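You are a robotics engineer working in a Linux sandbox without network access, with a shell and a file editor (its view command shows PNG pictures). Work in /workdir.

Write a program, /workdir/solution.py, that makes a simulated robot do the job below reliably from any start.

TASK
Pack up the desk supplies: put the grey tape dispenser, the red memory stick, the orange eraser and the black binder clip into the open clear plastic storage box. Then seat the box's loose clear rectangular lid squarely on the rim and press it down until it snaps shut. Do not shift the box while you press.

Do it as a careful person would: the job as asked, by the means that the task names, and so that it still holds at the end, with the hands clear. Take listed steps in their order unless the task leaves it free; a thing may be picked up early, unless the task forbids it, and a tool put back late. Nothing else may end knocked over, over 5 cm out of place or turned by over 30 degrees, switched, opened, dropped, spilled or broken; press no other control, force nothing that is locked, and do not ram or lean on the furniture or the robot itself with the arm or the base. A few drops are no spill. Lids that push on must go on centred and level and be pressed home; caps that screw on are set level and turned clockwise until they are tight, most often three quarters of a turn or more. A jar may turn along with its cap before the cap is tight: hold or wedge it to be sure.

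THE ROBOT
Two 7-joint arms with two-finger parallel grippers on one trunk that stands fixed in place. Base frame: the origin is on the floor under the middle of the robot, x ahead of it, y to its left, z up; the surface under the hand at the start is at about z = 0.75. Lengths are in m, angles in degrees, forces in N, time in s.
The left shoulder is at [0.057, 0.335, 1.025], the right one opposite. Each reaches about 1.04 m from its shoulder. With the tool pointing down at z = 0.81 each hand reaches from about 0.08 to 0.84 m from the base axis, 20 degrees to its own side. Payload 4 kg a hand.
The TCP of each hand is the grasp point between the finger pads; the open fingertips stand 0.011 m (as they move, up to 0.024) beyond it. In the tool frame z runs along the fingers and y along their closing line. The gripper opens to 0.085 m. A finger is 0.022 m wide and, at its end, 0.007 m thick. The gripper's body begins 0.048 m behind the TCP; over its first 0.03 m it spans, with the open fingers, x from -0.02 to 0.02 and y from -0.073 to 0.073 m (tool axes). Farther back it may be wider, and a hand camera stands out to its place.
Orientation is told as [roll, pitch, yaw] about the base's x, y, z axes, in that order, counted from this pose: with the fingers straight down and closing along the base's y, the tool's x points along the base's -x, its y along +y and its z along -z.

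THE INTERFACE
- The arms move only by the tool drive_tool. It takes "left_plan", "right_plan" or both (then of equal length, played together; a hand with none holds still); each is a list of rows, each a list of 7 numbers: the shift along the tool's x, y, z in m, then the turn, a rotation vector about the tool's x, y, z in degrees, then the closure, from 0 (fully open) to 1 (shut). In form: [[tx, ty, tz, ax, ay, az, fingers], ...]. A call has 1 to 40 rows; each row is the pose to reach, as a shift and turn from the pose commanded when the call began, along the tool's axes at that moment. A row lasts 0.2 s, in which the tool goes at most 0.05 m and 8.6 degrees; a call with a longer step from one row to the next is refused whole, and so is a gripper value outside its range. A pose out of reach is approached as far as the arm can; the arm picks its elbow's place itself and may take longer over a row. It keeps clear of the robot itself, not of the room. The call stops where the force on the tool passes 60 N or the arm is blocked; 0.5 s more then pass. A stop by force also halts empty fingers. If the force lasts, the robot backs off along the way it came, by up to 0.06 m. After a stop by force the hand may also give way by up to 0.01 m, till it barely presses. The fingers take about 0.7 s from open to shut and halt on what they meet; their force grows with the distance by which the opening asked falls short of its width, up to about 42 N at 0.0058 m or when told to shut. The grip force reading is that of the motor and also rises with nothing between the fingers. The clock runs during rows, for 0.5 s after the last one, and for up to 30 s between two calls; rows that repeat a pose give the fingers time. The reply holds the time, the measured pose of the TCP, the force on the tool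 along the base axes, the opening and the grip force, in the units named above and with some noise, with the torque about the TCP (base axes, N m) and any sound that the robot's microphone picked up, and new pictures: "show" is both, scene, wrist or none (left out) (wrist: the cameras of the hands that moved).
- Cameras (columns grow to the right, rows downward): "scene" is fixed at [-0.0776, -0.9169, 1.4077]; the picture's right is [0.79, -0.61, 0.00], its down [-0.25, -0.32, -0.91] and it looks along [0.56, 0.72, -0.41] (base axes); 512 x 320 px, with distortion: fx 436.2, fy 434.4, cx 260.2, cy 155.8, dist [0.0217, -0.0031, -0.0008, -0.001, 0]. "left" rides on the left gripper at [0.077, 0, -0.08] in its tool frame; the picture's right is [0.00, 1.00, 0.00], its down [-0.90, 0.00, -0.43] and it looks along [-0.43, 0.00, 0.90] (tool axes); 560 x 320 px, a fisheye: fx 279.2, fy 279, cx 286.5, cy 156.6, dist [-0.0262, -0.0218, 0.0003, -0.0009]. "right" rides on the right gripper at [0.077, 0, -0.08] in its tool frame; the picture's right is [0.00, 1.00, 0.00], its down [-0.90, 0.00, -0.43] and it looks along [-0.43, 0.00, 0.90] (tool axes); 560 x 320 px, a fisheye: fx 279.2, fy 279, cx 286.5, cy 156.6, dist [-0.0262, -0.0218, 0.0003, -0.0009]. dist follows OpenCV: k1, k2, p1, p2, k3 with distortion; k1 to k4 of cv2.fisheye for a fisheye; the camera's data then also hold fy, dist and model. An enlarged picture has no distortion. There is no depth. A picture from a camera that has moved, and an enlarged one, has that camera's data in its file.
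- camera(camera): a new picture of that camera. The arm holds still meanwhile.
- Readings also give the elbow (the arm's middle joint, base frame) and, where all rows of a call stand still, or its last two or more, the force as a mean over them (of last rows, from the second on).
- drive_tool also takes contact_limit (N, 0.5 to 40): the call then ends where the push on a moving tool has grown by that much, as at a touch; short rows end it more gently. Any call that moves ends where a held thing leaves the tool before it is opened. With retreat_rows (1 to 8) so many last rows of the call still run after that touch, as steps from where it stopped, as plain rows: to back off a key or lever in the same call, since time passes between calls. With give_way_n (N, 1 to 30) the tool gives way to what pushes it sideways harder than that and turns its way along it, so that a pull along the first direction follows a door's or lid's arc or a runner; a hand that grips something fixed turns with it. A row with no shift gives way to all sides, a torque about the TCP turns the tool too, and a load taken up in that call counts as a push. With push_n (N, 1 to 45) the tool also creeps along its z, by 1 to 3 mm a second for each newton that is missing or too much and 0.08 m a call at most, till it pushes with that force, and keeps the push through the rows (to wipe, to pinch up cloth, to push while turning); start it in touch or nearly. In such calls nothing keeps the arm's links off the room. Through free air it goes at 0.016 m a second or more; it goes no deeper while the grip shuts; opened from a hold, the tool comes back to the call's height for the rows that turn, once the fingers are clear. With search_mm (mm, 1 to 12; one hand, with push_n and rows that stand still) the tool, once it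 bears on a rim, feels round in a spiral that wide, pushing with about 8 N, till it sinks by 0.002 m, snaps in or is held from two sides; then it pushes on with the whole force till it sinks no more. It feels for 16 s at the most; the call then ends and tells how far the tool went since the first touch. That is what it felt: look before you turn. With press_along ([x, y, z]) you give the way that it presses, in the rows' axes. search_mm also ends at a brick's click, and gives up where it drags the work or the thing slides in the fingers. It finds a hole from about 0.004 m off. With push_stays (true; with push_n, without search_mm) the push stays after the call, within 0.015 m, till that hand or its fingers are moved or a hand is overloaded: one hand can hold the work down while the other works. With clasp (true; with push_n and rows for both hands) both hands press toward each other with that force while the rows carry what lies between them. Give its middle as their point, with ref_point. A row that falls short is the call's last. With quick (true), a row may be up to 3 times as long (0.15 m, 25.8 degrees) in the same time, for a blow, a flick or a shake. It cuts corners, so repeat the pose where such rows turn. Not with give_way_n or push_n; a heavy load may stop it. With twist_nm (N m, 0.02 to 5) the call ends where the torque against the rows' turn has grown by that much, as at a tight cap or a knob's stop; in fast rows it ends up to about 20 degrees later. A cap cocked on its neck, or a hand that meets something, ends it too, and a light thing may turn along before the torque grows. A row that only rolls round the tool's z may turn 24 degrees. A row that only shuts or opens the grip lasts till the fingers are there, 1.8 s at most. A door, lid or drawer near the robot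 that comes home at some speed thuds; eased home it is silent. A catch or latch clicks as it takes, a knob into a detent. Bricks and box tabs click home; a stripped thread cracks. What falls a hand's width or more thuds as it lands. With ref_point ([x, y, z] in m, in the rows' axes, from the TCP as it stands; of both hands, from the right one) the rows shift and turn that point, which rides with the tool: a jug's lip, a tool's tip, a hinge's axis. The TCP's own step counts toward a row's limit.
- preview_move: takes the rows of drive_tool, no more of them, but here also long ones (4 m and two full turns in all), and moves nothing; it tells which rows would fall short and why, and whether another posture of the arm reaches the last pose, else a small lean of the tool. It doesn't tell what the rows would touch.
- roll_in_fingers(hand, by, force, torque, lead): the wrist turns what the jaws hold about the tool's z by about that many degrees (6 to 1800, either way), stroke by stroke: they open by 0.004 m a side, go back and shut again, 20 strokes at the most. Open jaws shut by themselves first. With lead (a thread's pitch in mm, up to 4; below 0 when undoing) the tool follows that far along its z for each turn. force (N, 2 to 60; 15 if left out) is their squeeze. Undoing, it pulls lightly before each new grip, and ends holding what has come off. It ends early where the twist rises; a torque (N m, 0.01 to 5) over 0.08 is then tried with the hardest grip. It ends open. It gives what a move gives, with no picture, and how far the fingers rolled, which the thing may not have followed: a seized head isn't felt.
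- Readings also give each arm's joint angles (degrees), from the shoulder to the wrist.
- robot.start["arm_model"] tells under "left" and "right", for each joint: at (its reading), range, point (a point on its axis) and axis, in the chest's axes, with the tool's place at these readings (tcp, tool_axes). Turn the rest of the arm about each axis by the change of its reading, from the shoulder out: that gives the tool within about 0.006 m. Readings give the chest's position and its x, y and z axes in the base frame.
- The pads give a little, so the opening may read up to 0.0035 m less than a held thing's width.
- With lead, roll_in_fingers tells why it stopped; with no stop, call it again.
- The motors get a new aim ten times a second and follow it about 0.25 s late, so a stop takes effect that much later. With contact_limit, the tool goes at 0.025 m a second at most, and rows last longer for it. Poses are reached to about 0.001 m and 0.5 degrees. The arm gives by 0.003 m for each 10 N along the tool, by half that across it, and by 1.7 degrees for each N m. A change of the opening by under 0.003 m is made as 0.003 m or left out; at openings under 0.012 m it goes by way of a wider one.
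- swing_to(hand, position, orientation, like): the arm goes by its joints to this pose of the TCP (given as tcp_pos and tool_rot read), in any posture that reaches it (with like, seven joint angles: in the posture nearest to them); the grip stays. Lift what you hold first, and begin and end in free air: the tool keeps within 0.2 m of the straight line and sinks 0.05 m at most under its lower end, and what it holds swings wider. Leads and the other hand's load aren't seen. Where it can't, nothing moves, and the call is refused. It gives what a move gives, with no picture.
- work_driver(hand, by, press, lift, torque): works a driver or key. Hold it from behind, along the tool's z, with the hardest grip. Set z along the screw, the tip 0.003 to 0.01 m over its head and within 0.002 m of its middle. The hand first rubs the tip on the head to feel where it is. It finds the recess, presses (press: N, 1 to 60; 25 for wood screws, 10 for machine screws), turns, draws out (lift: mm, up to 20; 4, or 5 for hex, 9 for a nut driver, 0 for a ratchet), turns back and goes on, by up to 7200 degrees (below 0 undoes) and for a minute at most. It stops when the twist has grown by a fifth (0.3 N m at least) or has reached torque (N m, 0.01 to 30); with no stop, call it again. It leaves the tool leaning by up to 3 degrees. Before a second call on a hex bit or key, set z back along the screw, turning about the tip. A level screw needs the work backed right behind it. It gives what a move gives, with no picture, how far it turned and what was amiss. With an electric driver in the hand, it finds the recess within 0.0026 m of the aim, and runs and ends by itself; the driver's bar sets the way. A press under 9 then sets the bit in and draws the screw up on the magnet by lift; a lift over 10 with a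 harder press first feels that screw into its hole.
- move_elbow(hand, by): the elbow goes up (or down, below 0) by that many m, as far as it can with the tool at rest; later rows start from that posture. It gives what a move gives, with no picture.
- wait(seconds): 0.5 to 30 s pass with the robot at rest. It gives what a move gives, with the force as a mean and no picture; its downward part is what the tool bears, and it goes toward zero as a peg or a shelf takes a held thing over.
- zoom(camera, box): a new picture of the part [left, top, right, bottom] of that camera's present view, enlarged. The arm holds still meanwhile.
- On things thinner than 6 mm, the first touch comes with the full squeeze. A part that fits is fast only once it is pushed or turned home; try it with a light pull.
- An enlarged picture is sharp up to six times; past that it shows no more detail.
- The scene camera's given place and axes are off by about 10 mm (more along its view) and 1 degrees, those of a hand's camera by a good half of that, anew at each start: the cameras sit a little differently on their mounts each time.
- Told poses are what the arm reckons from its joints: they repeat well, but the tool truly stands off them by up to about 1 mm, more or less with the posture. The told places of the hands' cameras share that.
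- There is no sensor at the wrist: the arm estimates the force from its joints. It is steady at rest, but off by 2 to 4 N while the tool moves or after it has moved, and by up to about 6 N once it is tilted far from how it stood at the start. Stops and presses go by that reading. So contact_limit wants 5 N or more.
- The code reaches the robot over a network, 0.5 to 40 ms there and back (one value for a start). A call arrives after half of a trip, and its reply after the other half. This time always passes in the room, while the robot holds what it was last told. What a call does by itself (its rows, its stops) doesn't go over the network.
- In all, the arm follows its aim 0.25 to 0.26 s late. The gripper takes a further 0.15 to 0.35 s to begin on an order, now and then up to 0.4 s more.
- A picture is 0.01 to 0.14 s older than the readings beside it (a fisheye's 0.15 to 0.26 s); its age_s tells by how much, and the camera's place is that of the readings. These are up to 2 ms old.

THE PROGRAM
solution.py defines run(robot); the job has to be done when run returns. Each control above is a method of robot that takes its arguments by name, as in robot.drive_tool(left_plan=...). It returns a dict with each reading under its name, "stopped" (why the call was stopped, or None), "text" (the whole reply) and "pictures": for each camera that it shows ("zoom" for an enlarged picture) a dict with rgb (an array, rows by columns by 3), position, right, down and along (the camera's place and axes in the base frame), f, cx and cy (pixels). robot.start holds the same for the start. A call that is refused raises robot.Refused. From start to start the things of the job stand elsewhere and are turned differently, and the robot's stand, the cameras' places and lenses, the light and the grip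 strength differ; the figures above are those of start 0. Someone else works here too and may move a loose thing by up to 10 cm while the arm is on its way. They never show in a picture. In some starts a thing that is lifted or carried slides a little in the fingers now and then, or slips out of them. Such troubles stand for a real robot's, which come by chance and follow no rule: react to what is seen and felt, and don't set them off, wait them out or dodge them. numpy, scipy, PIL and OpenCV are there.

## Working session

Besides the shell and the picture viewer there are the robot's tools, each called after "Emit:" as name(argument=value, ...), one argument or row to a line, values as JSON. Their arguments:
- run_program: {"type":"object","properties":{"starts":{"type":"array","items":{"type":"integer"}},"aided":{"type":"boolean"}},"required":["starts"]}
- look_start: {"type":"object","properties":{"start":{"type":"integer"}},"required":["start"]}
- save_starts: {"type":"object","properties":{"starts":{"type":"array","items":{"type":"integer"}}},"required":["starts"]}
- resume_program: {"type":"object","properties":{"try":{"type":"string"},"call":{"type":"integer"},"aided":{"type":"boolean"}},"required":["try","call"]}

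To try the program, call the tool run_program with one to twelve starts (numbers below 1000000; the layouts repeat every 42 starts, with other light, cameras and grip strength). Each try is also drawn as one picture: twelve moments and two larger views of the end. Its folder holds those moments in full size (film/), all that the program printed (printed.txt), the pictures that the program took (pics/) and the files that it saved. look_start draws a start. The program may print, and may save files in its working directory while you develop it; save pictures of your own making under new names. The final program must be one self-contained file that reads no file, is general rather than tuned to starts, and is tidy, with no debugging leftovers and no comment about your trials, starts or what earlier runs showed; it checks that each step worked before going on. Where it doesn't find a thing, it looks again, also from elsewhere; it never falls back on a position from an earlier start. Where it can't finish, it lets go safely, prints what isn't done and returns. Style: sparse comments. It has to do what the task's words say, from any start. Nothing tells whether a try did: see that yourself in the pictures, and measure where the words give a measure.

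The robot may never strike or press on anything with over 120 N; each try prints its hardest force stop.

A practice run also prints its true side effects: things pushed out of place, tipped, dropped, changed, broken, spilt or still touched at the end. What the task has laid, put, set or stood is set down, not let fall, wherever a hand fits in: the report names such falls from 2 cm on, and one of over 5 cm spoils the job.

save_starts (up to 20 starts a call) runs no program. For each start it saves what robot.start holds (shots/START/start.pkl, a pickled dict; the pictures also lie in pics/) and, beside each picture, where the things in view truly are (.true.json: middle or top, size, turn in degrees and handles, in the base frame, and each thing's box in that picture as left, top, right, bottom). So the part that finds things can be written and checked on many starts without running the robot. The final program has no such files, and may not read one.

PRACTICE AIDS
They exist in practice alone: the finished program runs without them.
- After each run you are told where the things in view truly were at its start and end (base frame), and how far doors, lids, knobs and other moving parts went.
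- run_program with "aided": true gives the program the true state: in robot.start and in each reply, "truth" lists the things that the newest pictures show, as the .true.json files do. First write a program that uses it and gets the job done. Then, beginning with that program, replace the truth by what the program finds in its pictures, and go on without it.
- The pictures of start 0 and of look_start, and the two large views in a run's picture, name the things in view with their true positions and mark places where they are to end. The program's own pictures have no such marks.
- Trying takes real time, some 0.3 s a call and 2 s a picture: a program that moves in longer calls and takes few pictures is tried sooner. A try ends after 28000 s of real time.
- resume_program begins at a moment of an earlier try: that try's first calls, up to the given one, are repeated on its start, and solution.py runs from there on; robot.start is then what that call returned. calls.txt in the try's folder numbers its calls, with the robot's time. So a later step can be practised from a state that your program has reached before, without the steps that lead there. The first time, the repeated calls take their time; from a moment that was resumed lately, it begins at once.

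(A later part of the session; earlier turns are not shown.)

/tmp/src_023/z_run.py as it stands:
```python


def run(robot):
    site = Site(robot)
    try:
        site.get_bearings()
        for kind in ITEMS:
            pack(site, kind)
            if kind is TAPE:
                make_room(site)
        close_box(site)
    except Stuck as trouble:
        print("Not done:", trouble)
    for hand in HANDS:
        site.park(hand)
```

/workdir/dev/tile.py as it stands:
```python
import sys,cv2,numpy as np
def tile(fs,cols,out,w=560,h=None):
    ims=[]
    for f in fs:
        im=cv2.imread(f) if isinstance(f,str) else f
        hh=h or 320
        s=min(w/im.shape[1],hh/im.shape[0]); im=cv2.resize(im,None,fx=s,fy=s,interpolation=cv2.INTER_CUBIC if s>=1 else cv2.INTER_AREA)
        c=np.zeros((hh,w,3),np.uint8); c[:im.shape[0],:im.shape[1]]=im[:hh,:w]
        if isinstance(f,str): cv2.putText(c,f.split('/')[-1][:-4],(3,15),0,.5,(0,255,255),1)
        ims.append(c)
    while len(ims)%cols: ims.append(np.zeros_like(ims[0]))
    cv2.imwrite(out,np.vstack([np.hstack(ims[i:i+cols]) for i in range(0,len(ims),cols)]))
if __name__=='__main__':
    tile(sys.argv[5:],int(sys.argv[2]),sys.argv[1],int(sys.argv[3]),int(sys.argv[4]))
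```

View /workdir/viz/p.png

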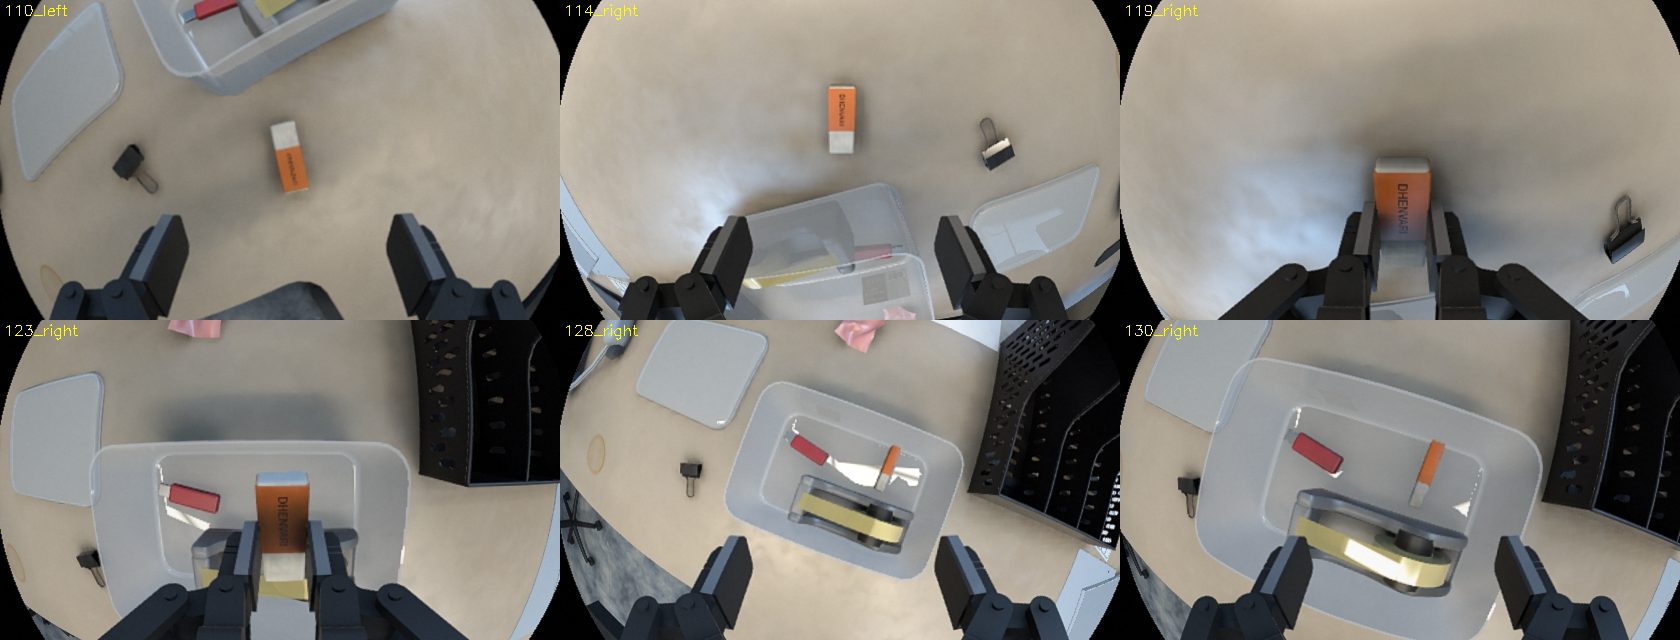

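```bash
cd /workdir && cat src/b_motion.py src/c_things.py
```

```text
# ---------------------------------------------------------------- arms

def between(hand, start, end, step=0.045, spin=8.0, rows=None):
    """Evenly spaced poses up to `end`; the turn never goes round behind the wrist."""
    (tilt0, facing0), (tilt1, facing1) = tilt_and_facing(hand, *start), tilt_and_facing(hand, *end)
    sweep = np.hypot(np.linalg.norm(tilt1 - tilt0), facing1 - facing0) * 1.1
    rows = rows or int(max(np.linalg.norm(end[0] - start[0]) / step, sweep / spin)) + 1
    t = np.arange(1, rows + 1)[:, None] / rows
    axes = turn(tilt0 + (tilt1 - tilt0) * t) @ attitude(facing0 + (facing1 - facing0) * t[:, 0])
    return list(zip(start[0] + (end[0] - start[0]) * t, axes))


class Arms:
    """Cartesian moves in the base frame on top of the robot's relative rows."""

    def __init__(self, robot):
        self.robot = robot
        self.reply = robot.start
        self.closure = {hand: 0.0 for hand in HANDS}
        self.aim = {hand: self.pose(hand) for hand in HANDS}
        self.snapped = self.lost = False

    def pose(self, hand):
        return np.array(self.reply[hand + "_tcp_pos"]), from_rpy(self.reply[hand + "_tool_rot"])

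    def width(self, hand):
        return self.reply[hand + "_width"]

    def force(self, hand):
        return np.array(self.reply[hand + "_ft_force"])

    def holds(self, hand):
        return not self.lost and self.width(hand) > (1 - self.closure[hand]) * FULL_OPENING + 0.002

    def leans_back(self, hand):
        return self.reply[hand + "_joint angles"][1] < 0

    def rows(self, hand, poses):
        start, start_axes = self.aim[hand]
        return [[*map(float, start_axes.T @ (place - start)),
                 *map(float, Rotation.from_matrix(start_axes.T @ axes).as_rotvec(degrees=True)),
                 float(self.closure[hand])] for place, axes in poses]

    def plans(self, paths):
        return {hand + "_plan": self.rows(hand, poses) for hand, poses in paths.items()}

    def would_reach(self, paths):
        return "fall short" not in self.robot.preview_move(**self.plans(paths))["text"]

    def order(self, control, **arguments):
        """Calls a control; False if the robot refused, stopped or fell short."""
        try:
            self.reply = control(**arguments)
        except self.robot.Refused as refusal:
            print("Refused:", refusal)
            return False
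        self.snapped |= "snap" in self.reply["text"]
        self.lost |= "left the tool" in self.reply["text"]
        return not self.reply["stopped"] and "out of reach" not in self.reply["text"]

    def play(self, paths, rest=0, **options):
        """Plays the hands' paths together; False if they didn't get to the end."""
        paths = {hand: poses + poses[-1:] * rest for hand, poses in paths.items()}
        count = len(next(iter(paths.values())))
        size = 40 if count <= 40 else 30
        for first in range(0, count, size):
            parts = {hand: poses[first:first + size] for hand, poses in paths.items()}
            halted = not self.order(self.robot.drive_tool, **self.plans(parts), **options)
            for hand, poses in parts.items():
                self.aim[hand] = self.pose(hand) if halted else poses[-1]
            if halted:
                return False
        return True

    def move(self, hand, place, axes=None, step=0.045, **options):
        end = place, self.aim[hand][1] if axes is None else axes
        return self.play({hand: between(hand, self.aim[hand], end, step)}, **options)

    def move_both(self, poses, step=0.045, **options):
        rows = max(len(between(hand, self.aim[hand], pose, step)) for hand, pose in poses.items())
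        return self.play({hand: between(hand, self.aim[hand], pose, rows=rows) for hand, pose in poses.items()}, **options)

    def set_fingers(self, hand, width):
        self.closure[hand] = 1 - width / FULL_OPENING
        self.play({hand: [self.aim[hand]]}, rest=1)

    def swing(self, hand, place, axes):
        arrived = self.order(self.robot.swing_to, hand=hand, position=[float(v) for v in place],
                             orientation=[float(v) for v in to_rpy(axes)], like=list(READY_JOINTS))
        self.aim[hand] = self.pose(hand)
        return arrived

# ---------------------------------------------------------------- things and the hand's shape

class Thing:
    """A rounded block standing on a level surface; `yaw` is the bearing of its length."""

    def __init__(self, name, size, corner=0.0, xy=(0.0, 0.0), yaw=0.0, foot=DESK):
        self.name, self.size, self.corner = name, np.array(size), corner
        self.xy, self.yaw, self.foot = np.array(xy[:2], float), float(yaw), foot

    def at(self, xy, yaw, foot=None):
        return Thing(self.name, self.size, self.corner, xy, yaw, self.foot if foot is None else foot)

    @property
    def top(self):
        return self.foot + self.size[2]

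    @property
    def centre(self):
        return point(self.xy, self.foot + self.size[2] / 2)

    def outside(self, points):
        """Signed distance from the footprint."""
        c, s = np.cos(np.radians(self.yaw)).item(), np.sin(np.radians(self.yaw)).item()
        x, y = points[..., 0] - float(self.xy[0]), points[..., 1] - float(self.xy[1])
        u = abs(c * x + s * y) - float(self.size[0] / 2 - self.corner)
        v = abs(c * y - s * x) - float(self.size[1] / 2 - self.corner)
        return np.sqrt(np.maximum(u, 0) ** 2 + np.maximum(v, 0) ** 2) + np.minimum(np.maximum(u, v), 0) - self.corner

    def gap(self, points):
        return np.maximum(self.outside(points), points[..., 2] - float(self.top))

    def outline(self, spacing):
        """Points round the footprint, from its middle and unturned, with their outward normals."""
        half = self.size[:2] / 2 - self.corner
        points, normals = [], []
        for side in range(4):
            normal, along = heading(90.0 * side), heading(90.0 * side + 90)
            out, run = half[side % 2], half[1 - side % 2]
            for t in np.linspace(-run, run, int(2 * run / spacing) + 2):
                points.append((out + self.corner) * normal + t * along)
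                normals.append(normal)
            for angle in np.linspace(0, 90, int(1.57 * self.corner / spacing) + 2)[1:-1]:
                normals.append(heading(90.0 * side + angle))
                points.append(out * normal + run * along + self.corner * normals[-1])
        return np.array(points), np.array(normals)

    def shell(self, spacing=0.02):
        ring = self.outline(spacing)[0]
        return np.vstack([ring - UP * self.size[2] / 2, ring + UP * self.size[2] / 2])


BOX = Thing("storage box", (0.228, 0.154, 0.102), 0.022)
LID = Thing("lid", (0.236, 0.162, 0.010), 0.026)
TAPE = Thing("tape dispenser", (0.150, 0.058, 0.072), 0.004)
STICK = Thing("memory stick", (0.065, 0.019, 0.011))
ERASER = Thing("eraser", (0.062, 0.022, 0.012))
CLIP = Thing("binder clip", (0.053, 0.032, 0.017))
BOX_WALL, BOX_TAPER, BOX_FLOOR = 0.003, 0.005, DESK + 0.004


def blocks(item):
    """The item's shape; the dispenser is a low base with a cutter, a hump and a roll on it."""
    if item.name != TAPE.name:
        return [item]
    return [Thing(item.name, size, 0.003, item.centre + ahead * heading(item.yaw), item.yaw, item.foot)
            for ahead, size in ((0.0, (0.150, 0.058, 0.037)), (-0.063, (0.024, 0.058, 0.060)),
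                                (0.034, (0.056, 0.058, 0.054)), (-0.004, (0.130, 0.022, 0.072)))]


def finger_angle(width):
    return np.arccos((width / 2 - 0.0057) / 0.0575) - 0.8716


def fingertip(width):
    """How far the fingertips stand beyond the TCP."""
    angle = finger_angle(width)
    return 0.037 * np.sin(angle) + 0.044 * np.cos(angle) - 0.033


def hand_parts(width):
    """The gripper's fingers, links and camera as convex point sets in the tool frame."""
    angle, tip, pad = finger_angle(width), fingertip(width), width / 2
    knee = (pad + 0.0255, tip - 0.051)
    crank = (0.0306 + 0.0315 * np.cos(angle) + 0.0038 * np.sin(angle),
             0.0315 * np.sin(angle) - 0.0038 * np.cos(angle) - 0.0835)
    chains = [[(0.011, pad, tip - 0.037), (0.011, pad, tip), (0.011, pad + 0.007, tip), (0.009, pad + 0.0135, tip - 0.009),
               (0.011, pad + 0.0135, tip - 0.037)],
              [(0.0195, pad + 0.006, tip - 0.039), (0.015, knee[0] + 0.005, knee[1] + 0.005),
               (0.015, knee[0] + 0.0065, knee[1]), (0.015, crank[0] + 0.0065, crank[1]),
               (0.015, crank[0] + 0.004, crank[1] - 0.006), (0.02, 0.03, -0.092), (0.02, 0.015, -0.075),
               (0.0195, pad, tip - 0.045)]]
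    parts = []
    for chain in map(np.array, chains):
        edge = np.vstack([np.linspace(a, b, int(np.linalg.norm(b - a) / 0.011) + 1, endpoint=False)
                          for a, b in zip(chain, np.roll(chain, -1, 0))])
        parts += [np.vstack([edge * (1, side, 1), edge * (-1, side, 1)]) for side in (1, -1)]
    for xs, ys, zs in (((-0.02, 0.02), (-0.03, 0, 0.03), (-0.049, -0.06, -0.072)),
                       ((0.064, 0.081, 0.098), (-0.014, 0.014), (-0.084, -0.1, -0.116)),
                       ((-0.054, -0.04), (-0.015, 0.015), (-0.085, -0.103, -0.121)),
                       ((0.045, 0.079), (-0.046, 0, 0.046), (-0.137, -0.168))):
        parts.append(np.array([(x, y, z) for x in xs for y in ys for z in zs]))
    rings = ((0.03, -0.083), (0.0375, -0.095), (0.0375, -0.11), (0.0375, -0.125), (0.046, -0.14), (0.046, -0.17))
    parts.append(np.vstack([radius * heading(np.arange(0.0, 360, 30)) + UP * z for radius, z in rings]))
    return parts


def hand_points(width):
    return np.vstack(hand_parts(width))
```

```bash
cd /workdir && P=runs/068_start734956/pics; ls $P | grep png | tr '\n' ' '; python dev/tile.py viz/p.png 4 420 240 $(ls $P/*.png | sed -n 16,47p)
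```

```text
000_left.png 000_right.png 000_scene.png 006_left.png 008_left.png 011_left.png 013_left.png 016_left.png 018_left.png 022_right.png 024_right.png 027_right.png 029_right.png 032_right.png 034_right.png 037_right.png 039_right.png 046_right.png 049_right.png 051_right.png 057_right.png 061_right.png 063_right.png 078_right.png 092_right.png 094_right.png 097_right.png 099_right.png 113_right.png 116_left.png 119_left.png 123_left.png 128_left.png 135_right.png 137_right.png 140_right.png 144_right.png 149_right.png 154_right.png 158_left.png 160_left.png 165_left.png 170_right.png 173_left.png 176_left.png 178_left.png 183_left.png 187_left.png 194_right.png 196_right.png 199_left.png 202_left.png 210_right.png 214_left.png 217_left.png 
```

View /workdir/viz/p.png

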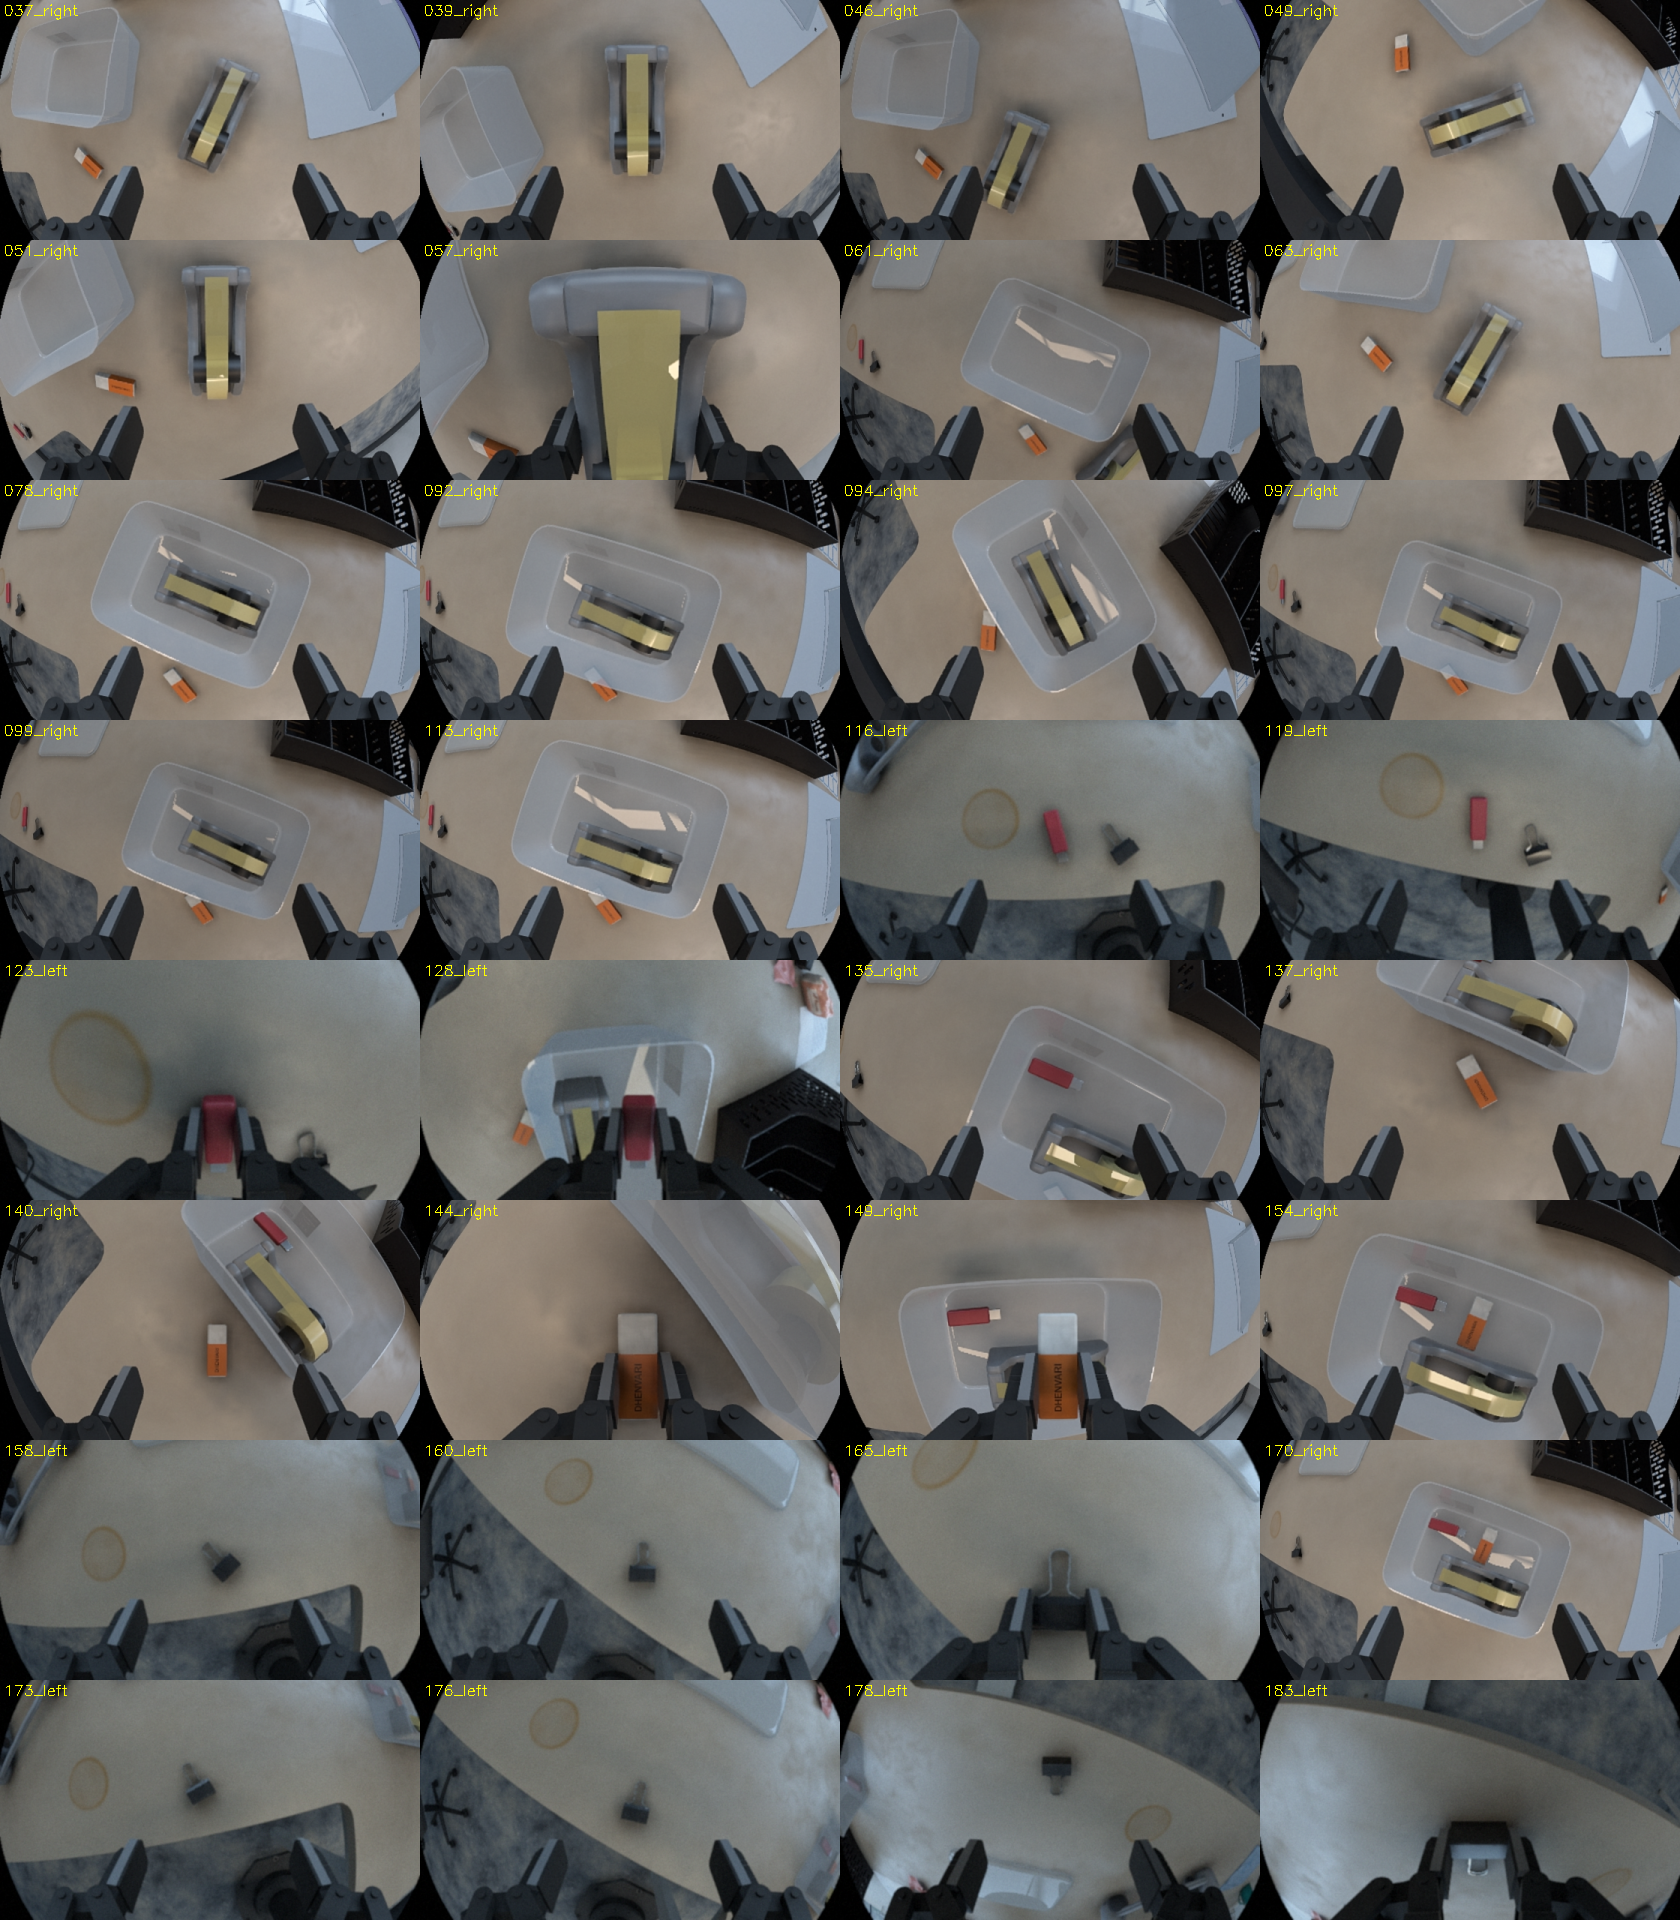

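View /workdir/runs/068_start734956/film.png

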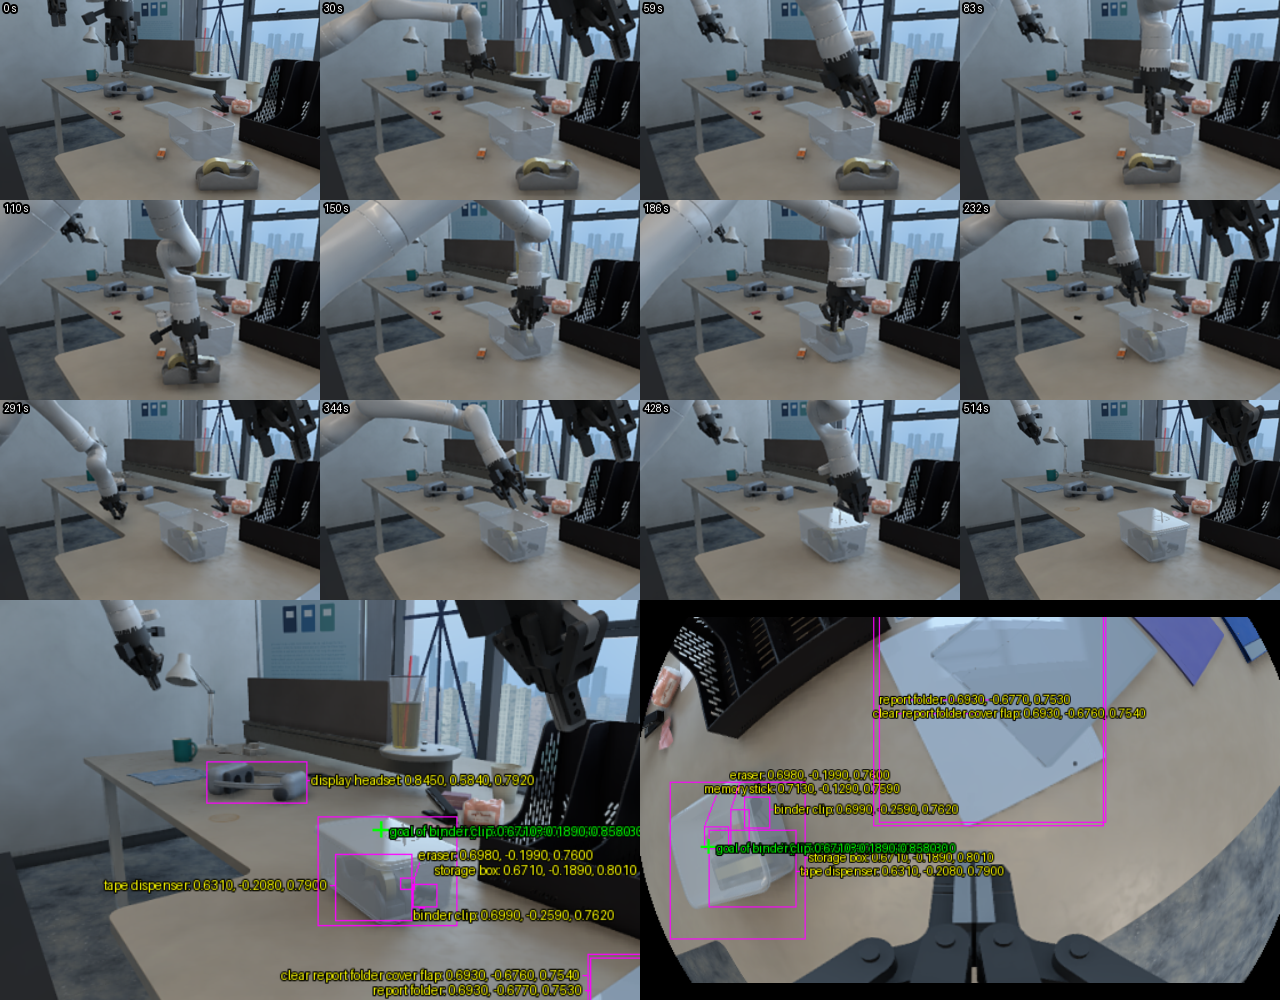

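```bash
cd /workdir && cat src/e_plan.py; cat dev/build.py; cat dev/lg.py | head -30
```

```text
# ---------------------------------------------------------------- planning a pick and a put

TRAVEL_FLOOR = BOX.top + 0.025

# The width between the pads, their turn from the item's sides, their places along it and the fingertips' height.
Grip = namedtuple("Grip", "width turn spots height")
GRIPS = {TAPE.name: [Grip(0.058, 0, (0.0, 0.0), 0.014)],
         STICK.name: [Grip(0.019, 0, (-0.020, 0.008), 0.0015)],
         ERASER.name: [Grip(0.022, 0, (-0.017, 0.017), 0.0015), Grip(0.062, 90, (0.0, 0.0), 0.0015)],
         CLIP.name: [Grip(0.032, 0, (-0.017, -0.016), 0.0015)]}
ROLL_GRIP = Grip(0.019, 0, (0.022, 0.036), 0.056)
ROOMY = 0.012
STRETCH = 0.730
RANDOM = np.random.default_rng(0)
RESTING_SPOT = {hand: np.array([0.57, 0.58 * SIDE[hand], DESK]) for hand in HANDS}


def maximise(rate, low, high):
    """Climbs from many random rows of parameters at once, with ever fewer climbers and shorter steps."""
    low, high = np.array(low, float), np.array(high, float)
    rows = RANDOM.uniform(low, high, (8000, len(low)))
    scores = rate(rows)
    for stage, count in enumerate((128, 128, 96, 64, 48, 32, 24, 16, 12, 8, 4, 2, 1)):
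        shape = count, 900 // count, len(low)
        steps = (high - low) * 0.12 * 0.83 ** stage * RANDOM.normal(size=shape) * (RANDOM.random(shape) < 0.4)
        steps[:, 0] = 0
        trials = np.clip(rows[np.argsort(-scores)[:count], None] + steps, low, high)
        rated = rate(trials.reshape(-1, len(low))).reshape(count, -1)
        rows, scores = trials[np.arange(count), rated.argmax(1)], rated.max(1)
    return rows[0]


def posed(points, place, axes):
    return points.astype(np.float32) @ np.swapaxes(axes, 1, 2).astype(np.float32) + place[:, None].astype(np.float32)


def headroom(points, place, axes, clutter):
    """How far a hand with these points stays, in each pose, from all that stands on the desk."""
    points = posed(points, place, axes)
    return np.minimum.reduce([points[..., 2] - TRAVEL_FLOOR] + [thing.gap(points) - 0.02 for thing in clutter]).min(1)


def route(hand, start, end, points, clutter):
    """Poses through the free air, straight if that suits the arm, else by a detour."""
    place, axes = between(hand, start, end, rows=2)[0]
    arm = bearing(place - SHOULDER[hand])
    routes = []
    for rise, pull, lean in product((0, 0.03, 0.08), (0, 0.08), (0, 20)):
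        via = place + rise * UP - pull * heading(arm), leaning(lean, arm) @ axes
        poses = between(hand, start, via) + between(hand, via, end)
        along = [np.array(part) for part in zip(*poses)]
        room = np.minimum(headroom(points, *along, clutter) + 0.004, reach_margin(hand, *along, STRETCH) + 0.002)
        routes.append((0.03 * (rise + pull) + 0.0001 * lean - np.minimum(room, 0).sum(), poses))
    return min(routes, key=lambda option: option[0])[1]


def viewpoint(hand, target, distance, facing, points, clutter):
    """The free tool pose whose camera looks at the target most steeply, from at least this distance.

    `facing` is the wished-for turn of the camera's side from the arm's bearing."""
    arm = bearing(target - SHOULDER[hand])
    tilt, side = (v.ravel() for v in np.meshgrid(np.arange(-21.0, 46.0, 3.0), np.arange(-90.0, 91.0, 10.0)))
    swing = leaning(tilt, arm)
    axes = swing @ attitude(arm + side, CAMERA_PITCH, arm + side)
    options = []
    for extra in (0.0, 0.03, 0.07, 0.14):
        place = target + (distance + extra) * (swing @ UP) - axes @ CAMERA_AT
        room = np.minimum(reach_margin(hand, place, axes, 0.705), headroom(points, place, axes, clutter))
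        cost = np.where(room > 0, abs(tilt) + 0.6 * abs(side - facing) + 300 * extra, np.inf)
        options.append((cost.min(), place[cost.argmin()], axes[cost.argmin()]))
    cost, *pose = min(options, key=lambda option: option[0])
    if np.isinf(cost):
        return viewpoint(hand, target + 0.25 * (RESTING_SPOT[hand] - target), distance + 0.03, facing, points, clutter)
    return pose


def way_out(axes, blend, rise):
    """The shift that backs the hand out by `rise` in height, between upright and along the fingers."""
    return (UP + blend[:, None] * (axes[:, :, 2] / np.minimum(axes[:, 2:, 2], -0.3) - UP)) * rise


def room_in_box(box, points):
    depth = float(box.top) - points[..., 2]
    return np.maximum(-box.outside(points) - BOX_WALL - depth * (BOX_TAPER / float(box.size[2])), -depth)


def clearance(points, back, things, box=None):
    """The least gap to the things and to the box's walls from inside, while the points back out."""
    room = np.ones(len(points))
    for share in (0.0, 0.15, 0.3, 0.5, 0.75):
        moved = points + (share * back[:, None]).astype(np.float32)
        for thing in things:
            if share * (TRAVEL_FLOOR - DESK) < thing.size[2]:
                room = np.minimum(room, thing.gap(moved).min(1))
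        if box:
            room = np.minimum(room, room_in_box(box, moved).min(1))
    return room


def reach_in_and_out(hand, place, axes, back):
    return np.minimum(reach_margin(hand, place, axes, STRETCH), reach_margin(hand, place + back, axes, STRETCH)) + 0.002


def shunned(failed, place, axes):
    """A penalty for tool poses like those that have failed."""
    return sum(0.012 * (np.linalg.norm(place - spot, axis=-1) < 0.03)
               * np.clip(5 * (axes * turned).sum((-1, -2)) - 14, 0, 1) for spot, turned in failed)


def worth(margins):
    margins = np.minimum(margins, ROOMY)
    least = margins.min(0)
    return least + 3 * np.minimum(least - 0.004, 0) + 0.2 * margins.sum(0)


class Goal:
    """Where an item may be set down: inside `area` (with walls, if it is the box), clear of `neighbours`."""

    def __init__(self, area, neighbours, cost):
        self.area, self.neighbours, self.cost = area, neighbours, cost
        self.walled = area.name == BOX.name
        self.floor = BOX_FLOOR if self.walled else DESK


class Transfer:
    """One way for one hand to grip an item, and the search for its best poses."""

    PICK, PUT = slice(0, 5), slice(5, 12)

    def __init__(self, hand, item, grip, obstacles, failed, walls=None):
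        self.hand, self.item, self.grip, self.failed, self.walls = hand, item, grip, failed, walls
        self.obstacles = [thing for thing in obstacles if thing.outside(item.centre) < 0.2]
        self.heavy = item.name == TAPE.name
        self.width, self.sag = grip.width, 0.0
        self.opening, self.release = self.width + (0.014 if walls else 0.020), self.width + 0.009
        first, last = grip.spots
        pitch, tilt = (32, 20) if self.heavy else (42, 28)
        self.low = [0, -pitch, -8, first, 0, -0.45, -0.45, -180, -tilt, -tilt, 0, -0.03]
        self.high = [1, pitch, 8, last, 1, 0.45, 0.45, 180, tilt, tilt, 1, 0.0 if self.heavy else 0.017]

    def pick_poses(self, rows):
        """Tool poses at the item, the ways out, and how the item will sit in the tool frame."""
        flip, pitch, roll, spot, blend = rows.T
        item, tip = self.item, fingertip(self.width)
        facing = item.yaw + self.grip.turn + 180 * (flip > 0.5)
        level = attitude(facing, pitch, facing)
        axes = leaning(roll, facing + 90) @ level
        bite = min(0.014, 0.4 * (item.size[2] - self.grip.height))
        place = item.centre + spot[:, None] * heading(item.yaw) - axes[:, :, 2] * (tip - bite)
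        place += 0.009 * np.sin(np.radians(pitch))[:, None] * heading(facing)
        lowest = tip * axes[:, 2, 2] - PAD_HALF_WIDTH * abs(axes[:, 2, 0]) - (self.opening / 2 + 0.005) * abs(axes[:, 2, 1])
        place[:, 2] = item.foot + self.grip.height - lowest
        offset = np.einsum("nji,nj->ni", level, item.centre - place) * (1, 0, 1)
        hold = offset, np.swapaxes(level, 1, 2) @ turn_z(item.yaw)
        return place, axes, way_out(axes, blend, TRAVEL_FLOOR - item.foot), hold

    def put_poses(self, rows, hold, goal):
        """Tool poses with the item just down, the ways out, and the item's middle and axes there."""
        u, v, yaw, tilt_x, tilt_y, blend, hover = rows.T
        area, (offset, held_axes) = goal.area, hold
        item_axes = turn(np.stack([tilt_x, tilt_y, 0 * yaw], -1)) @ turn_z(area.yaw + yaw)
        axes = item_axes @ np.swapaxes(held_axes, 1, 2)
        centre = area.centre + np.stack([u, v, 0 * u], -1) * area.size @ turn_z(area.yaw).T
        to_centre = (axes @ offset[..., None])[..., 0]
        finger_low = (to_centre[:, 2] - fingertip(self.width) * axes[:, 2, 2] + PAD_HALF_WIDTH * abs(axes[:, 2, 0])
                      + (self.release / 2 + 0.007) * abs(axes[:, 2, 1]))
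        centre[:, 2] = goal.floor + np.maximum(abs(item_axes[:, 2]) @ self.item.size / 2, finger_low) + np.maximum(hover, 0)
        return centre - to_centre, axes, way_out(axes, blend, TRAVEL_FLOOR - goal.floor), centre, item_axes

    def pick_room(self, place, axes, back):
        item, points = self.item, posed(hand_points(self.opening), place, axes)
        room = points[..., 2].min(1) - item.foot + ROOMY
        if self.heavy and not self.walls:
            room = np.minimum(room, blocks(item)[-1].gap(points).min(1) + 0.004)
        return np.minimum(room, clearance(points, back, self.obstacles, self.walls))

    def put_room(self, place, axes, back, shell, goal):
        points = np.concatenate([posed(hand_points(self.release), place, axes), shell], 1)
        return clearance(points, back, goal.neighbours, goal.area if goal.walled else None)

    def rate(self, rows, goal):
        """The rows' scores, and their least margins of reach and room."""
        *pick, hold = self.pick_poses(rows[:, self.PICK])
        *put, centre, item_axes = self.put_poses(rows[:, self.PUT], hold, goal)
        shell = posed(self.item.shell(), centre, item_axes)
        margins = np.full((4, len(rows)), ROOMY)
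        margins[:2] = reach_in_and_out(self.hand, *pick), reach_in_and_out(self.hand, *put)
        if goal.walled:
            margins[2] = room_in_box(goal.area, shell).min(1)
        hopeful = margins.min(0) > -0.01
        margins[2:, ~hopeful] -= 0.1
        margins[2, hopeful] = self.put_room(*(part[hopeful] for part in put), shell[hopeful], goal)
        margins[3, hopeful] = self.pick_room(*(part[hopeful] for part in pick))
        _, pitch, roll, spot, blend = rows[:, self.PICK].T
        awkward_pick = (0.00004 * abs(pitch) + 0.0007 * abs(roll) + 0.003 * blend + 0.007 * (self.grip.turn > 0)
                        + 0.06 * abs(spot - np.mean(self.grip.spots)) + shunned(self.failed, *pick[:2]))
        drop, hover = centre[:, 2] - goal.floor - self.item.size[2] / 2, np.maximum(rows[:, -1], 0)
        awkward_put = ((0.6 if self.heavy else 0.3) * drop + 2 * np.maximum(drop - 0.014, 0) + 0.7 * hover
                       + goal.cost(shell) + 0.5 * shunned(self.failed, *put[:2]))
        return worth(margins) - awkward_pick - awkward_put, margins.min(0)

    def solve(self, goal):
        self.goal, self.row = goal, maximise(lambda rows: self.rate(rows, goal)[0], self.low, self.high)[None]
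        self.score, self.margin = (float(value[0]) for value in self.rate(self.row, goal))
        *pick, self.hold = self.pick_poses(self.row[:, self.PICK])
        self.pick = [part[0] for part in pick]
        *self.put, centre, item_axes = (part[0] for part in self.put_poses(self.row[:, self.PUT], self.hold, goal))
        self.outcome = self.item.at(centre, bearing(item_axes[:, 0]), goal.floor)
        return self


def best_transfer(item, goal, obstacles, failed):
    options = [Transfer(hand, item, grip, obstacles, failed) for hand in HANDS for grip in GRIPS[item.name]
               if SIDE[hand] * item.xy[1] > -0.2]
    return max((option.solve(goal) for option in options), key=lambda option: option.score)


class Shift(Transfer):
    """Moving the packed dispenser to a wall by its roll; a hand that holds its body is too wide to get there."""

    LIFT = 0.012 * UP

    def __init__(self, hand, item, box, obstacles):
        super().__init__(hand, item, ROLL_GRIP, obstacles, [], box)
        yaw = 180 * round(wrap(item.yaw - box.yaw) / 180)
        self.low[7:10], self.high[7:10] = (yaw - 4, -8, -8), (yaw + 4, 8, 8)
import sys,os,re
src=''.join(open('/workdir/src/'+f).read() for f in sorted(os.listdir('/workdir/src')) if f.endswith('.py'))
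if sys.argv[1]=='final':
    src=''.join(l for l in src.splitlines(True) if not re.match(r'\s*note\(',l))
else:
    src+=open('/workdir/dev/debug.py').read()
    for f in sys.argv[2:]: src+=open(f).read()
src=re.sub(r'\n+(# -{20})',r'\n\n\n\1',src)
compile(src,'solution.py','exec')
open('/workdir/solution.py','w').write(src); print(len(src.splitlines()),'lines')
import sys,re
# lg.py run from to [drop regex]
L=open(f'/workdir/runs/{sys.argv[1]}/log.txt').read().split('\n')
a,b=int(sys.argv[2]),int(sys.argv[3]); drop=sys.argv[4] if len(sys.argv)>4 else 'zzzz'
for l in L:
    m=re.match(r'#(\d+)',l)
    if (not m or a<=int(m[1])<=b) and not re.search(drop,l):
        l=l.replace('the force on the tool changed by as much as was asked; the commanded pose now lies on the row\'s line, as far along as the tool got','LIMIT').replace('drive_tool ','').replace('np.float64','')
        print(re.sub(r'(\d)e-0[4-9]',r'\1e-',re.sub(' +',' ',l))[:200])
```

```bash
cd /workdir && cat src/g_site.py src/z_run.py; sed -n 50,85p runs/068_start734956/calls.txt | tr '\n' ';'; echo; sed -n 28,58p runs/068_start171373/calls.txt | tr '\n' ';'
```

```text
# ---------------------------------------------------------------- getting about and finding things

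SURVEY = {"left": ((0.56, 0.25), (0.76, 0.25)), "right": ((0.56, -0.25), (0.76, -0.15))}
SURVEY_SHIFTS = np.array([(0.0, 0.0), (0.03, 0.1), (-0.03, -0.1)])
SURVEY_RANGE = (0.27, 0.3)
SURVEY_HEIGHT = 0.46
ITEMS = (TAPE, STICK, ERASER, CLIP)
EMPTY = np.zeros((0, 3))


class Stuck(Exception):
    """The job can't be taken further."""


def nearer_hand(xy):
    return "left" if xy[1] > 0.02 else "right"


def apart(one, other):
    """How far an outline point moves between two poses of a thing."""
    return np.linalg.norm(one.xy - other.xy) + np.radians(abs(wrap(one.yaw - other.yaw, 180))) * one.size[0] / 2


def sightings(views, kind):
    found = [sighting for view in views for sighting in find_item(view, kind, view.camera()[0], (0.3, 0.42), 0.002)]
    distinct = []
    for item, _ in sorted(found, key=lambda sighting: sighting[1]):
        if all(np.linalg.norm(item.xy - other.xy) > 0.06 for other in distinct):
            distinct.append(item)
    return distinct


def has_moved(view, thing):
    """Whether the view shows enough of where the box or lid should be, and it isn't there."""
    points, normals = (part @ turn_z(thing.yaw).T for part in thing.outline(0.007))
    points += point(thing.xy, thing.top)
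    far_side = ((view.camera()[0] - points) * normals).sum(1) < -0.005
    seen = np.isfinite(view.sample(points[:, None] + np.linspace(-0.012, 0.012, 5)[:, None] * normals[:, None])).all((1, 2))
    in_view = (seen & (far_side | (thing.name == LID.name))).mean()
    found, quality = fit_outline([view], thing)
    note('moved?', found, in_view, quality, apart(found, thing))
    return in_view > 0.3 and (quality < 0.4 * in_view or apart(found, thing) > 0.012)


def best_outline(views, shape, centre, half):
    fits = [fit_outline([view], search_outline(view, shape, centre, half)) for view in views]
    return max(fits, key=lambda fit: fit[1])[0]


class Site:
    """The robot at the desk, and what it knows of the things there."""

    def __init__(self, robot):
        self.robot, self.arms = robot, Arms(robot)
        self.mounts = {hand: np.zeros(6) for hand in HANDS}
        self.load = {hand: EMPTY for hand in HANDS}
        self.items, self.clutter, self.failed = {}, [], []
        self.box = self.lid = self.front_edge = None

    def bulk(self, hand):
        return np.vstack([hand_points(self.arms.width(hand))[::3], self.load[hand]])

    def travel(self, hand, place, axes, may_unwind=True, **options):
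        """Goes through the free air; an empty hand that gets stuck tries once more from its resting posture."""
        arms = self.arms
        way = route(hand, arms.aim[hand], (place, axes), self.bulk(hand), self.clutter)
        arrived = arms.play({hand: way}, rest=2, **options)
        arms.aim[hand] = arms.pose(hand)
        if arrived or not may_unwind or len(self.load[hand]):
            return arrived
        arms.move(hand, arms.aim[hand][0] + 0.07 * UP)
        return self.unwind(hand) and self.travel(hand, place, axes, False)

    def unwind(self, hand):
        return self.arms.swing(hand, *self.viewpoint(hand, RESTING_SPOT[hand], SURVEY_HEIGHT))

    def viewpoint(self, hand, target, distance, facing=0.0):
        return viewpoint(hand, target, distance, facing, self.bulk(hand), self.clutter)

    def park(self, hand):
        """Rests the hand aside. An upper arm that leans back there has wound the shoulder toward its stop."""
        place, axes = self.viewpoint(hand, RESTING_SPOT[hand], SURVEY_HEIGHT)
        if np.linalg.norm(self.arms.aim[hand][0] - place) > 0.02:
            if self.travel(hand, place, axes) and self.arms.leans_back(hand):
                note('UNWIND', hand, np.array(self.arms.reply[hand + '_joint angles']))
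                self.unwind(hand)

    def make_way(self, hand):
        self.park(HANDS[hand == "left"])

    def snap(self, hand):
        place, axes = self.arms.pose(hand)
        hidden = [part @ axes.T + place for part in hand_parts(self.arms.width(hand)) + [self.load[hand]]]
        return View(self.robot.camera(camera=hand)["pictures"][hand], self.mounts[hand], hidden)

    def look(self, hand, target, distance, facing=0.0):
        self.make_way(hand)
        self.arms.closure[hand] = 0.0
        self.travel(hand, *self.viewpoint(hand, target, distance, facing))
        return self.snap(hand)

    def survey(self, hand, shift):
        return [self.look(hand, point(shift + spot, DESK), SURVEY_HEIGHT) for spot in SURVEY[hand]]

    def calibrate(self, hand, thing, survey):
        """Finds how the hand's camera sits on its mount by looking at one outline from several sides."""
        views = [self.look(hand, point(thing.xy, thing.top), distance, facing)
                 for distance, facing in ((0.29, -60), (0.35, 0), (0.29, 60), (0.23, 0))]
        thing, _ = fit_outline(views + survey, thing, calibrate=True)
        thing, quality = fit_outline(views, thing)
        note('calibrated', hand, thing, quality, views[0].mount * (1000, 1000, 1000, 1, 1, 1))
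        if quality < 0.5:
            return None
        self.mounts[hand] = views[0].mount
        survey[:] = [View(view.picture, view.mount, view.hidden) for view in survey]
        return thing

    def get_bearings(self):
        for hand in HANDS:
            self.unwind(hand)
        for shift in SURVEY_SHIFTS:
            left = self.survey("left", shift)
            self.lid = self.calibrate("left", best_outline(left, LID, shift + (0.72, 0.25), SURVEY_RANGE), left)
            if self.lid:
                break
        else:
            raise Stuck("the lid was not found")
        self.front_edge = find_front_edge(left[0])
        for shift in SURVEY_SHIFTS:
            right = self.survey("right", shift)
            self.clutter = find_tall_clutter(right[1], self.front_edge)
            without_lid = [view.without(self.lid) for view in right]
            self.box = self.calibrate("right", best_outline(without_lid, BOX, shift + (0.72, -0.1), SURVEY_RANGE), right)
            if self.box:
                break
        else:
            raise Stuck("the box was not found")
        for kind in ITEMS:
            found = sightings(left + right, kind)
            note('survey', len(found), *found[:1])
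            if found:
                self.items[kind.name] = found[0]
        self.clutter = find_tall_clutter(right[1], self.front_edge)
        known = [self.lid, self.box, *self.items.values()]
        self.clutter.append(find_low_clutter(left[1], self.front_edge, self.lid, known))
        note('front edge', self.front_edge, site=self)

    def leads(self, kind, afield):
        """Places where the item may be; looks further afield as they run out."""
        last = self.items.get(kind.name)
        if last:
            yield last
            for facing in (40, -40):
                yield from sightings([self.look(nearer_hand(last.xy), last.centre, 0.4, facing)], kind)[:2]
        for shift, hand in product(SURVEY_SHIFTS if afield else (), HANDS):
            yield from sightings(self.survey(hand, shift), kind)[:3]

    def locate_item(self, kind, afield):
        """The item as seen from close above, or None."""
        for item in self.leads(kind, afield):
            for facing, aside in (0, 0.0), (40, 0.0), (-40, 0.05):
                aimed = point(item.xy, item.top)
                view = self.look(nearer_hand(aimed), aimed - (aside, 0, 0), 0.25, facing)
                found = find_item(view, kind, aimed, 0.14, 0.001)
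                note('close look', kind.name, *(found[0] if found else ()))
                if not found:
                    break
                item, badness = found[0]
                if badness < 0.5 and (np.linalg.norm(item.xy - aimed[:2]) < 0.03 or facing):
                    if self.in_box(item):
                        self.follow_box(view)
                    item.foot = self.level_under(item)
                    self.items[kind.name] = item
                    return item
        return None

    def locate_outline(self, hand, thing):
        """The box or lid as seen from above, near where it was last, or None."""
        for distance, facing in (0.27, 0), (0.42, 50), (0.42, -50):
            view = self.look(hand, point(thing.xy, thing.top), distance, facing)
            found, quality = fit_outline([view], thing)
            if quality < 0.55 or apart(found, thing) > 0.012:
                found = best_outline([view], thing, thing.xy, 0.6 * distance)
                found, quality = fit_outline([self.look(hand, point(found.xy, found.top), 0.27)], found)
            note('outline', hand, found, quality)
            if quality > 0.5:
                return found
        return None

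    def locate_lid(self):
        """Looks where the lid was left, then over the desk and on the box."""
        last = self.lid
        on_desk = [last.at(xy, last.yaw, DESK) for xy in (*SURVEY["left"], *SURVEY["right"])]
        for guess in last, *on_desk, last.at(self.box.xy, self.box.yaw, SEATED_FOOT):
            found = self.locate_outline(nearer_hand(guess.xy), guess)
            if found and (found.foot > DESK) == self.in_box(found):
                self.lid = found
                return
        raise Stuck("the lid was not found again")

    def in_box(self, item):
        return self.box.outside(item.centre) < 0

    def level_under(self, item):
        if self.in_box(item):
            return BOX_FLOOR
        return self.lid.top if self.lid.outside(item.centre) < 0 else DESK

    def locate_box(self):
        box = self.locate_outline("right", self.box)
        if box is None:
            raise Stuck("the box was not found again")
        self.shift_box(box)

    def follow_box(self, view):
        box, quality = fit_outline([view], self.box)
        note('follow box', box, quality)
        if quality > 0.45:
            self.shift_box(box)
        else:
            self.locate_box()

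    def shift_box(self, new):
        old = self.box
        twist = wrap(new.yaw - old.yaw, 180)
        for name, item in self.items.items():
            if self.in_box(item):
                self.items[name] = item.at(new.centre + turn_z(twist) @ (item.centre - old.centre), item.yaw + twist)
        self.box = new.at(new.xy, old.yaw + twist)


def run(robot):
    site, unpacked, shut = Site(robot), list(ITEMS), False
    try:
        site.get_bearings()
        for kind in ITEMS * 2:
            if kind in unpacked and pack(site, kind):
                unpacked.remove(kind)
                if kind is TAPE:
                    make_room(site)
        if not all(site.in_box(site.items[kind.name]) for kind in unpacked if kind.name in site.items):
            raise Stuck("the box stays open while something lies outside it")
        close_box(site)
        shut = True
    except Stuck as trouble:
        print("Stopped:", trouble)
    for hand in HANDS:
        site.park(hand)
    undone = [f"pack the {kind.name}" for kind in unpacked] + ["close the box"] * (not shut)
    print("Not done: " + ", ".join(undone) if undone else "The box is packed and shut.")
50 96.6 s camera;51 103.0 s drive_tool;52 104.3 s drive_tool;53 110.0 s drive_tool;54 112.0 s drive_tool;55 113.9 s drive_tool;56 123.2 s drive_tool;57 128.6 s drive_tool;58 129.9 s drive_tool;59 131.8 s drive_tool;60 136.0 s drive_tool;61 136.0 s camera;62 141.4 s drive_tool;63 142.9 s drive_tool;64 148.4 s drive_tool;65 149.9 s drive_tool;66 151.4 s drive_tool;67 153.1 s drive_tool;68 155.0 s drive_tool;69 156.3 s drive_tool;70 158.2 s drive_tool;71 161.2 s drive_tool;72 161.2 s camera;73 164.1 s drive_tool;74 164.1 s camera;75 166.6 s drive_tool;76 166.6 s camera;77 168.2 s drive_tool;78 168.2 s camera;79 175.6 s drive_tool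;80 177.2 s drive_tool;81 182.6 s drive_tool;82 184.2 s drive_tool;83 185.5 s drive_tool;84 187.1 s drive_tool;85 188.6 s drive_tool;
28 59.0 s drive_tool;29 59.0 s camera;30 63.8 s drive_tool;31 63.8 s camera;32 65.3 s drive_tool;33 70.9 s drive_tool;34 72.9 s drive_tool;35 74.8 s drive_tool;36 76.7 s drive_tool;37 80.5 s drive_tool;38 80.5 s camera;39 83.4 s drive_tool;40 83.4 s camera;41 87.8 s drive_tool;42 87.8 s camera;43 89.2 s drive_tool;44 94.8 s drive_tool;45 96.8 s drive_tool;46 96.9 s camera;47 98.8 s drive_tool;48 113.9 s drive_tool;49 113.9 s camera;50 119.3 s drive_tool;51 120.7 s drive_tool;52 122.6 s drive_tool;53 126.0 s drive_tool;54 126.0 s camera;55 133.6 s drive_tool;56 135.2 s drive_tool;57 140.8 s drive_tool;58 142.3 s drive_tool;
```

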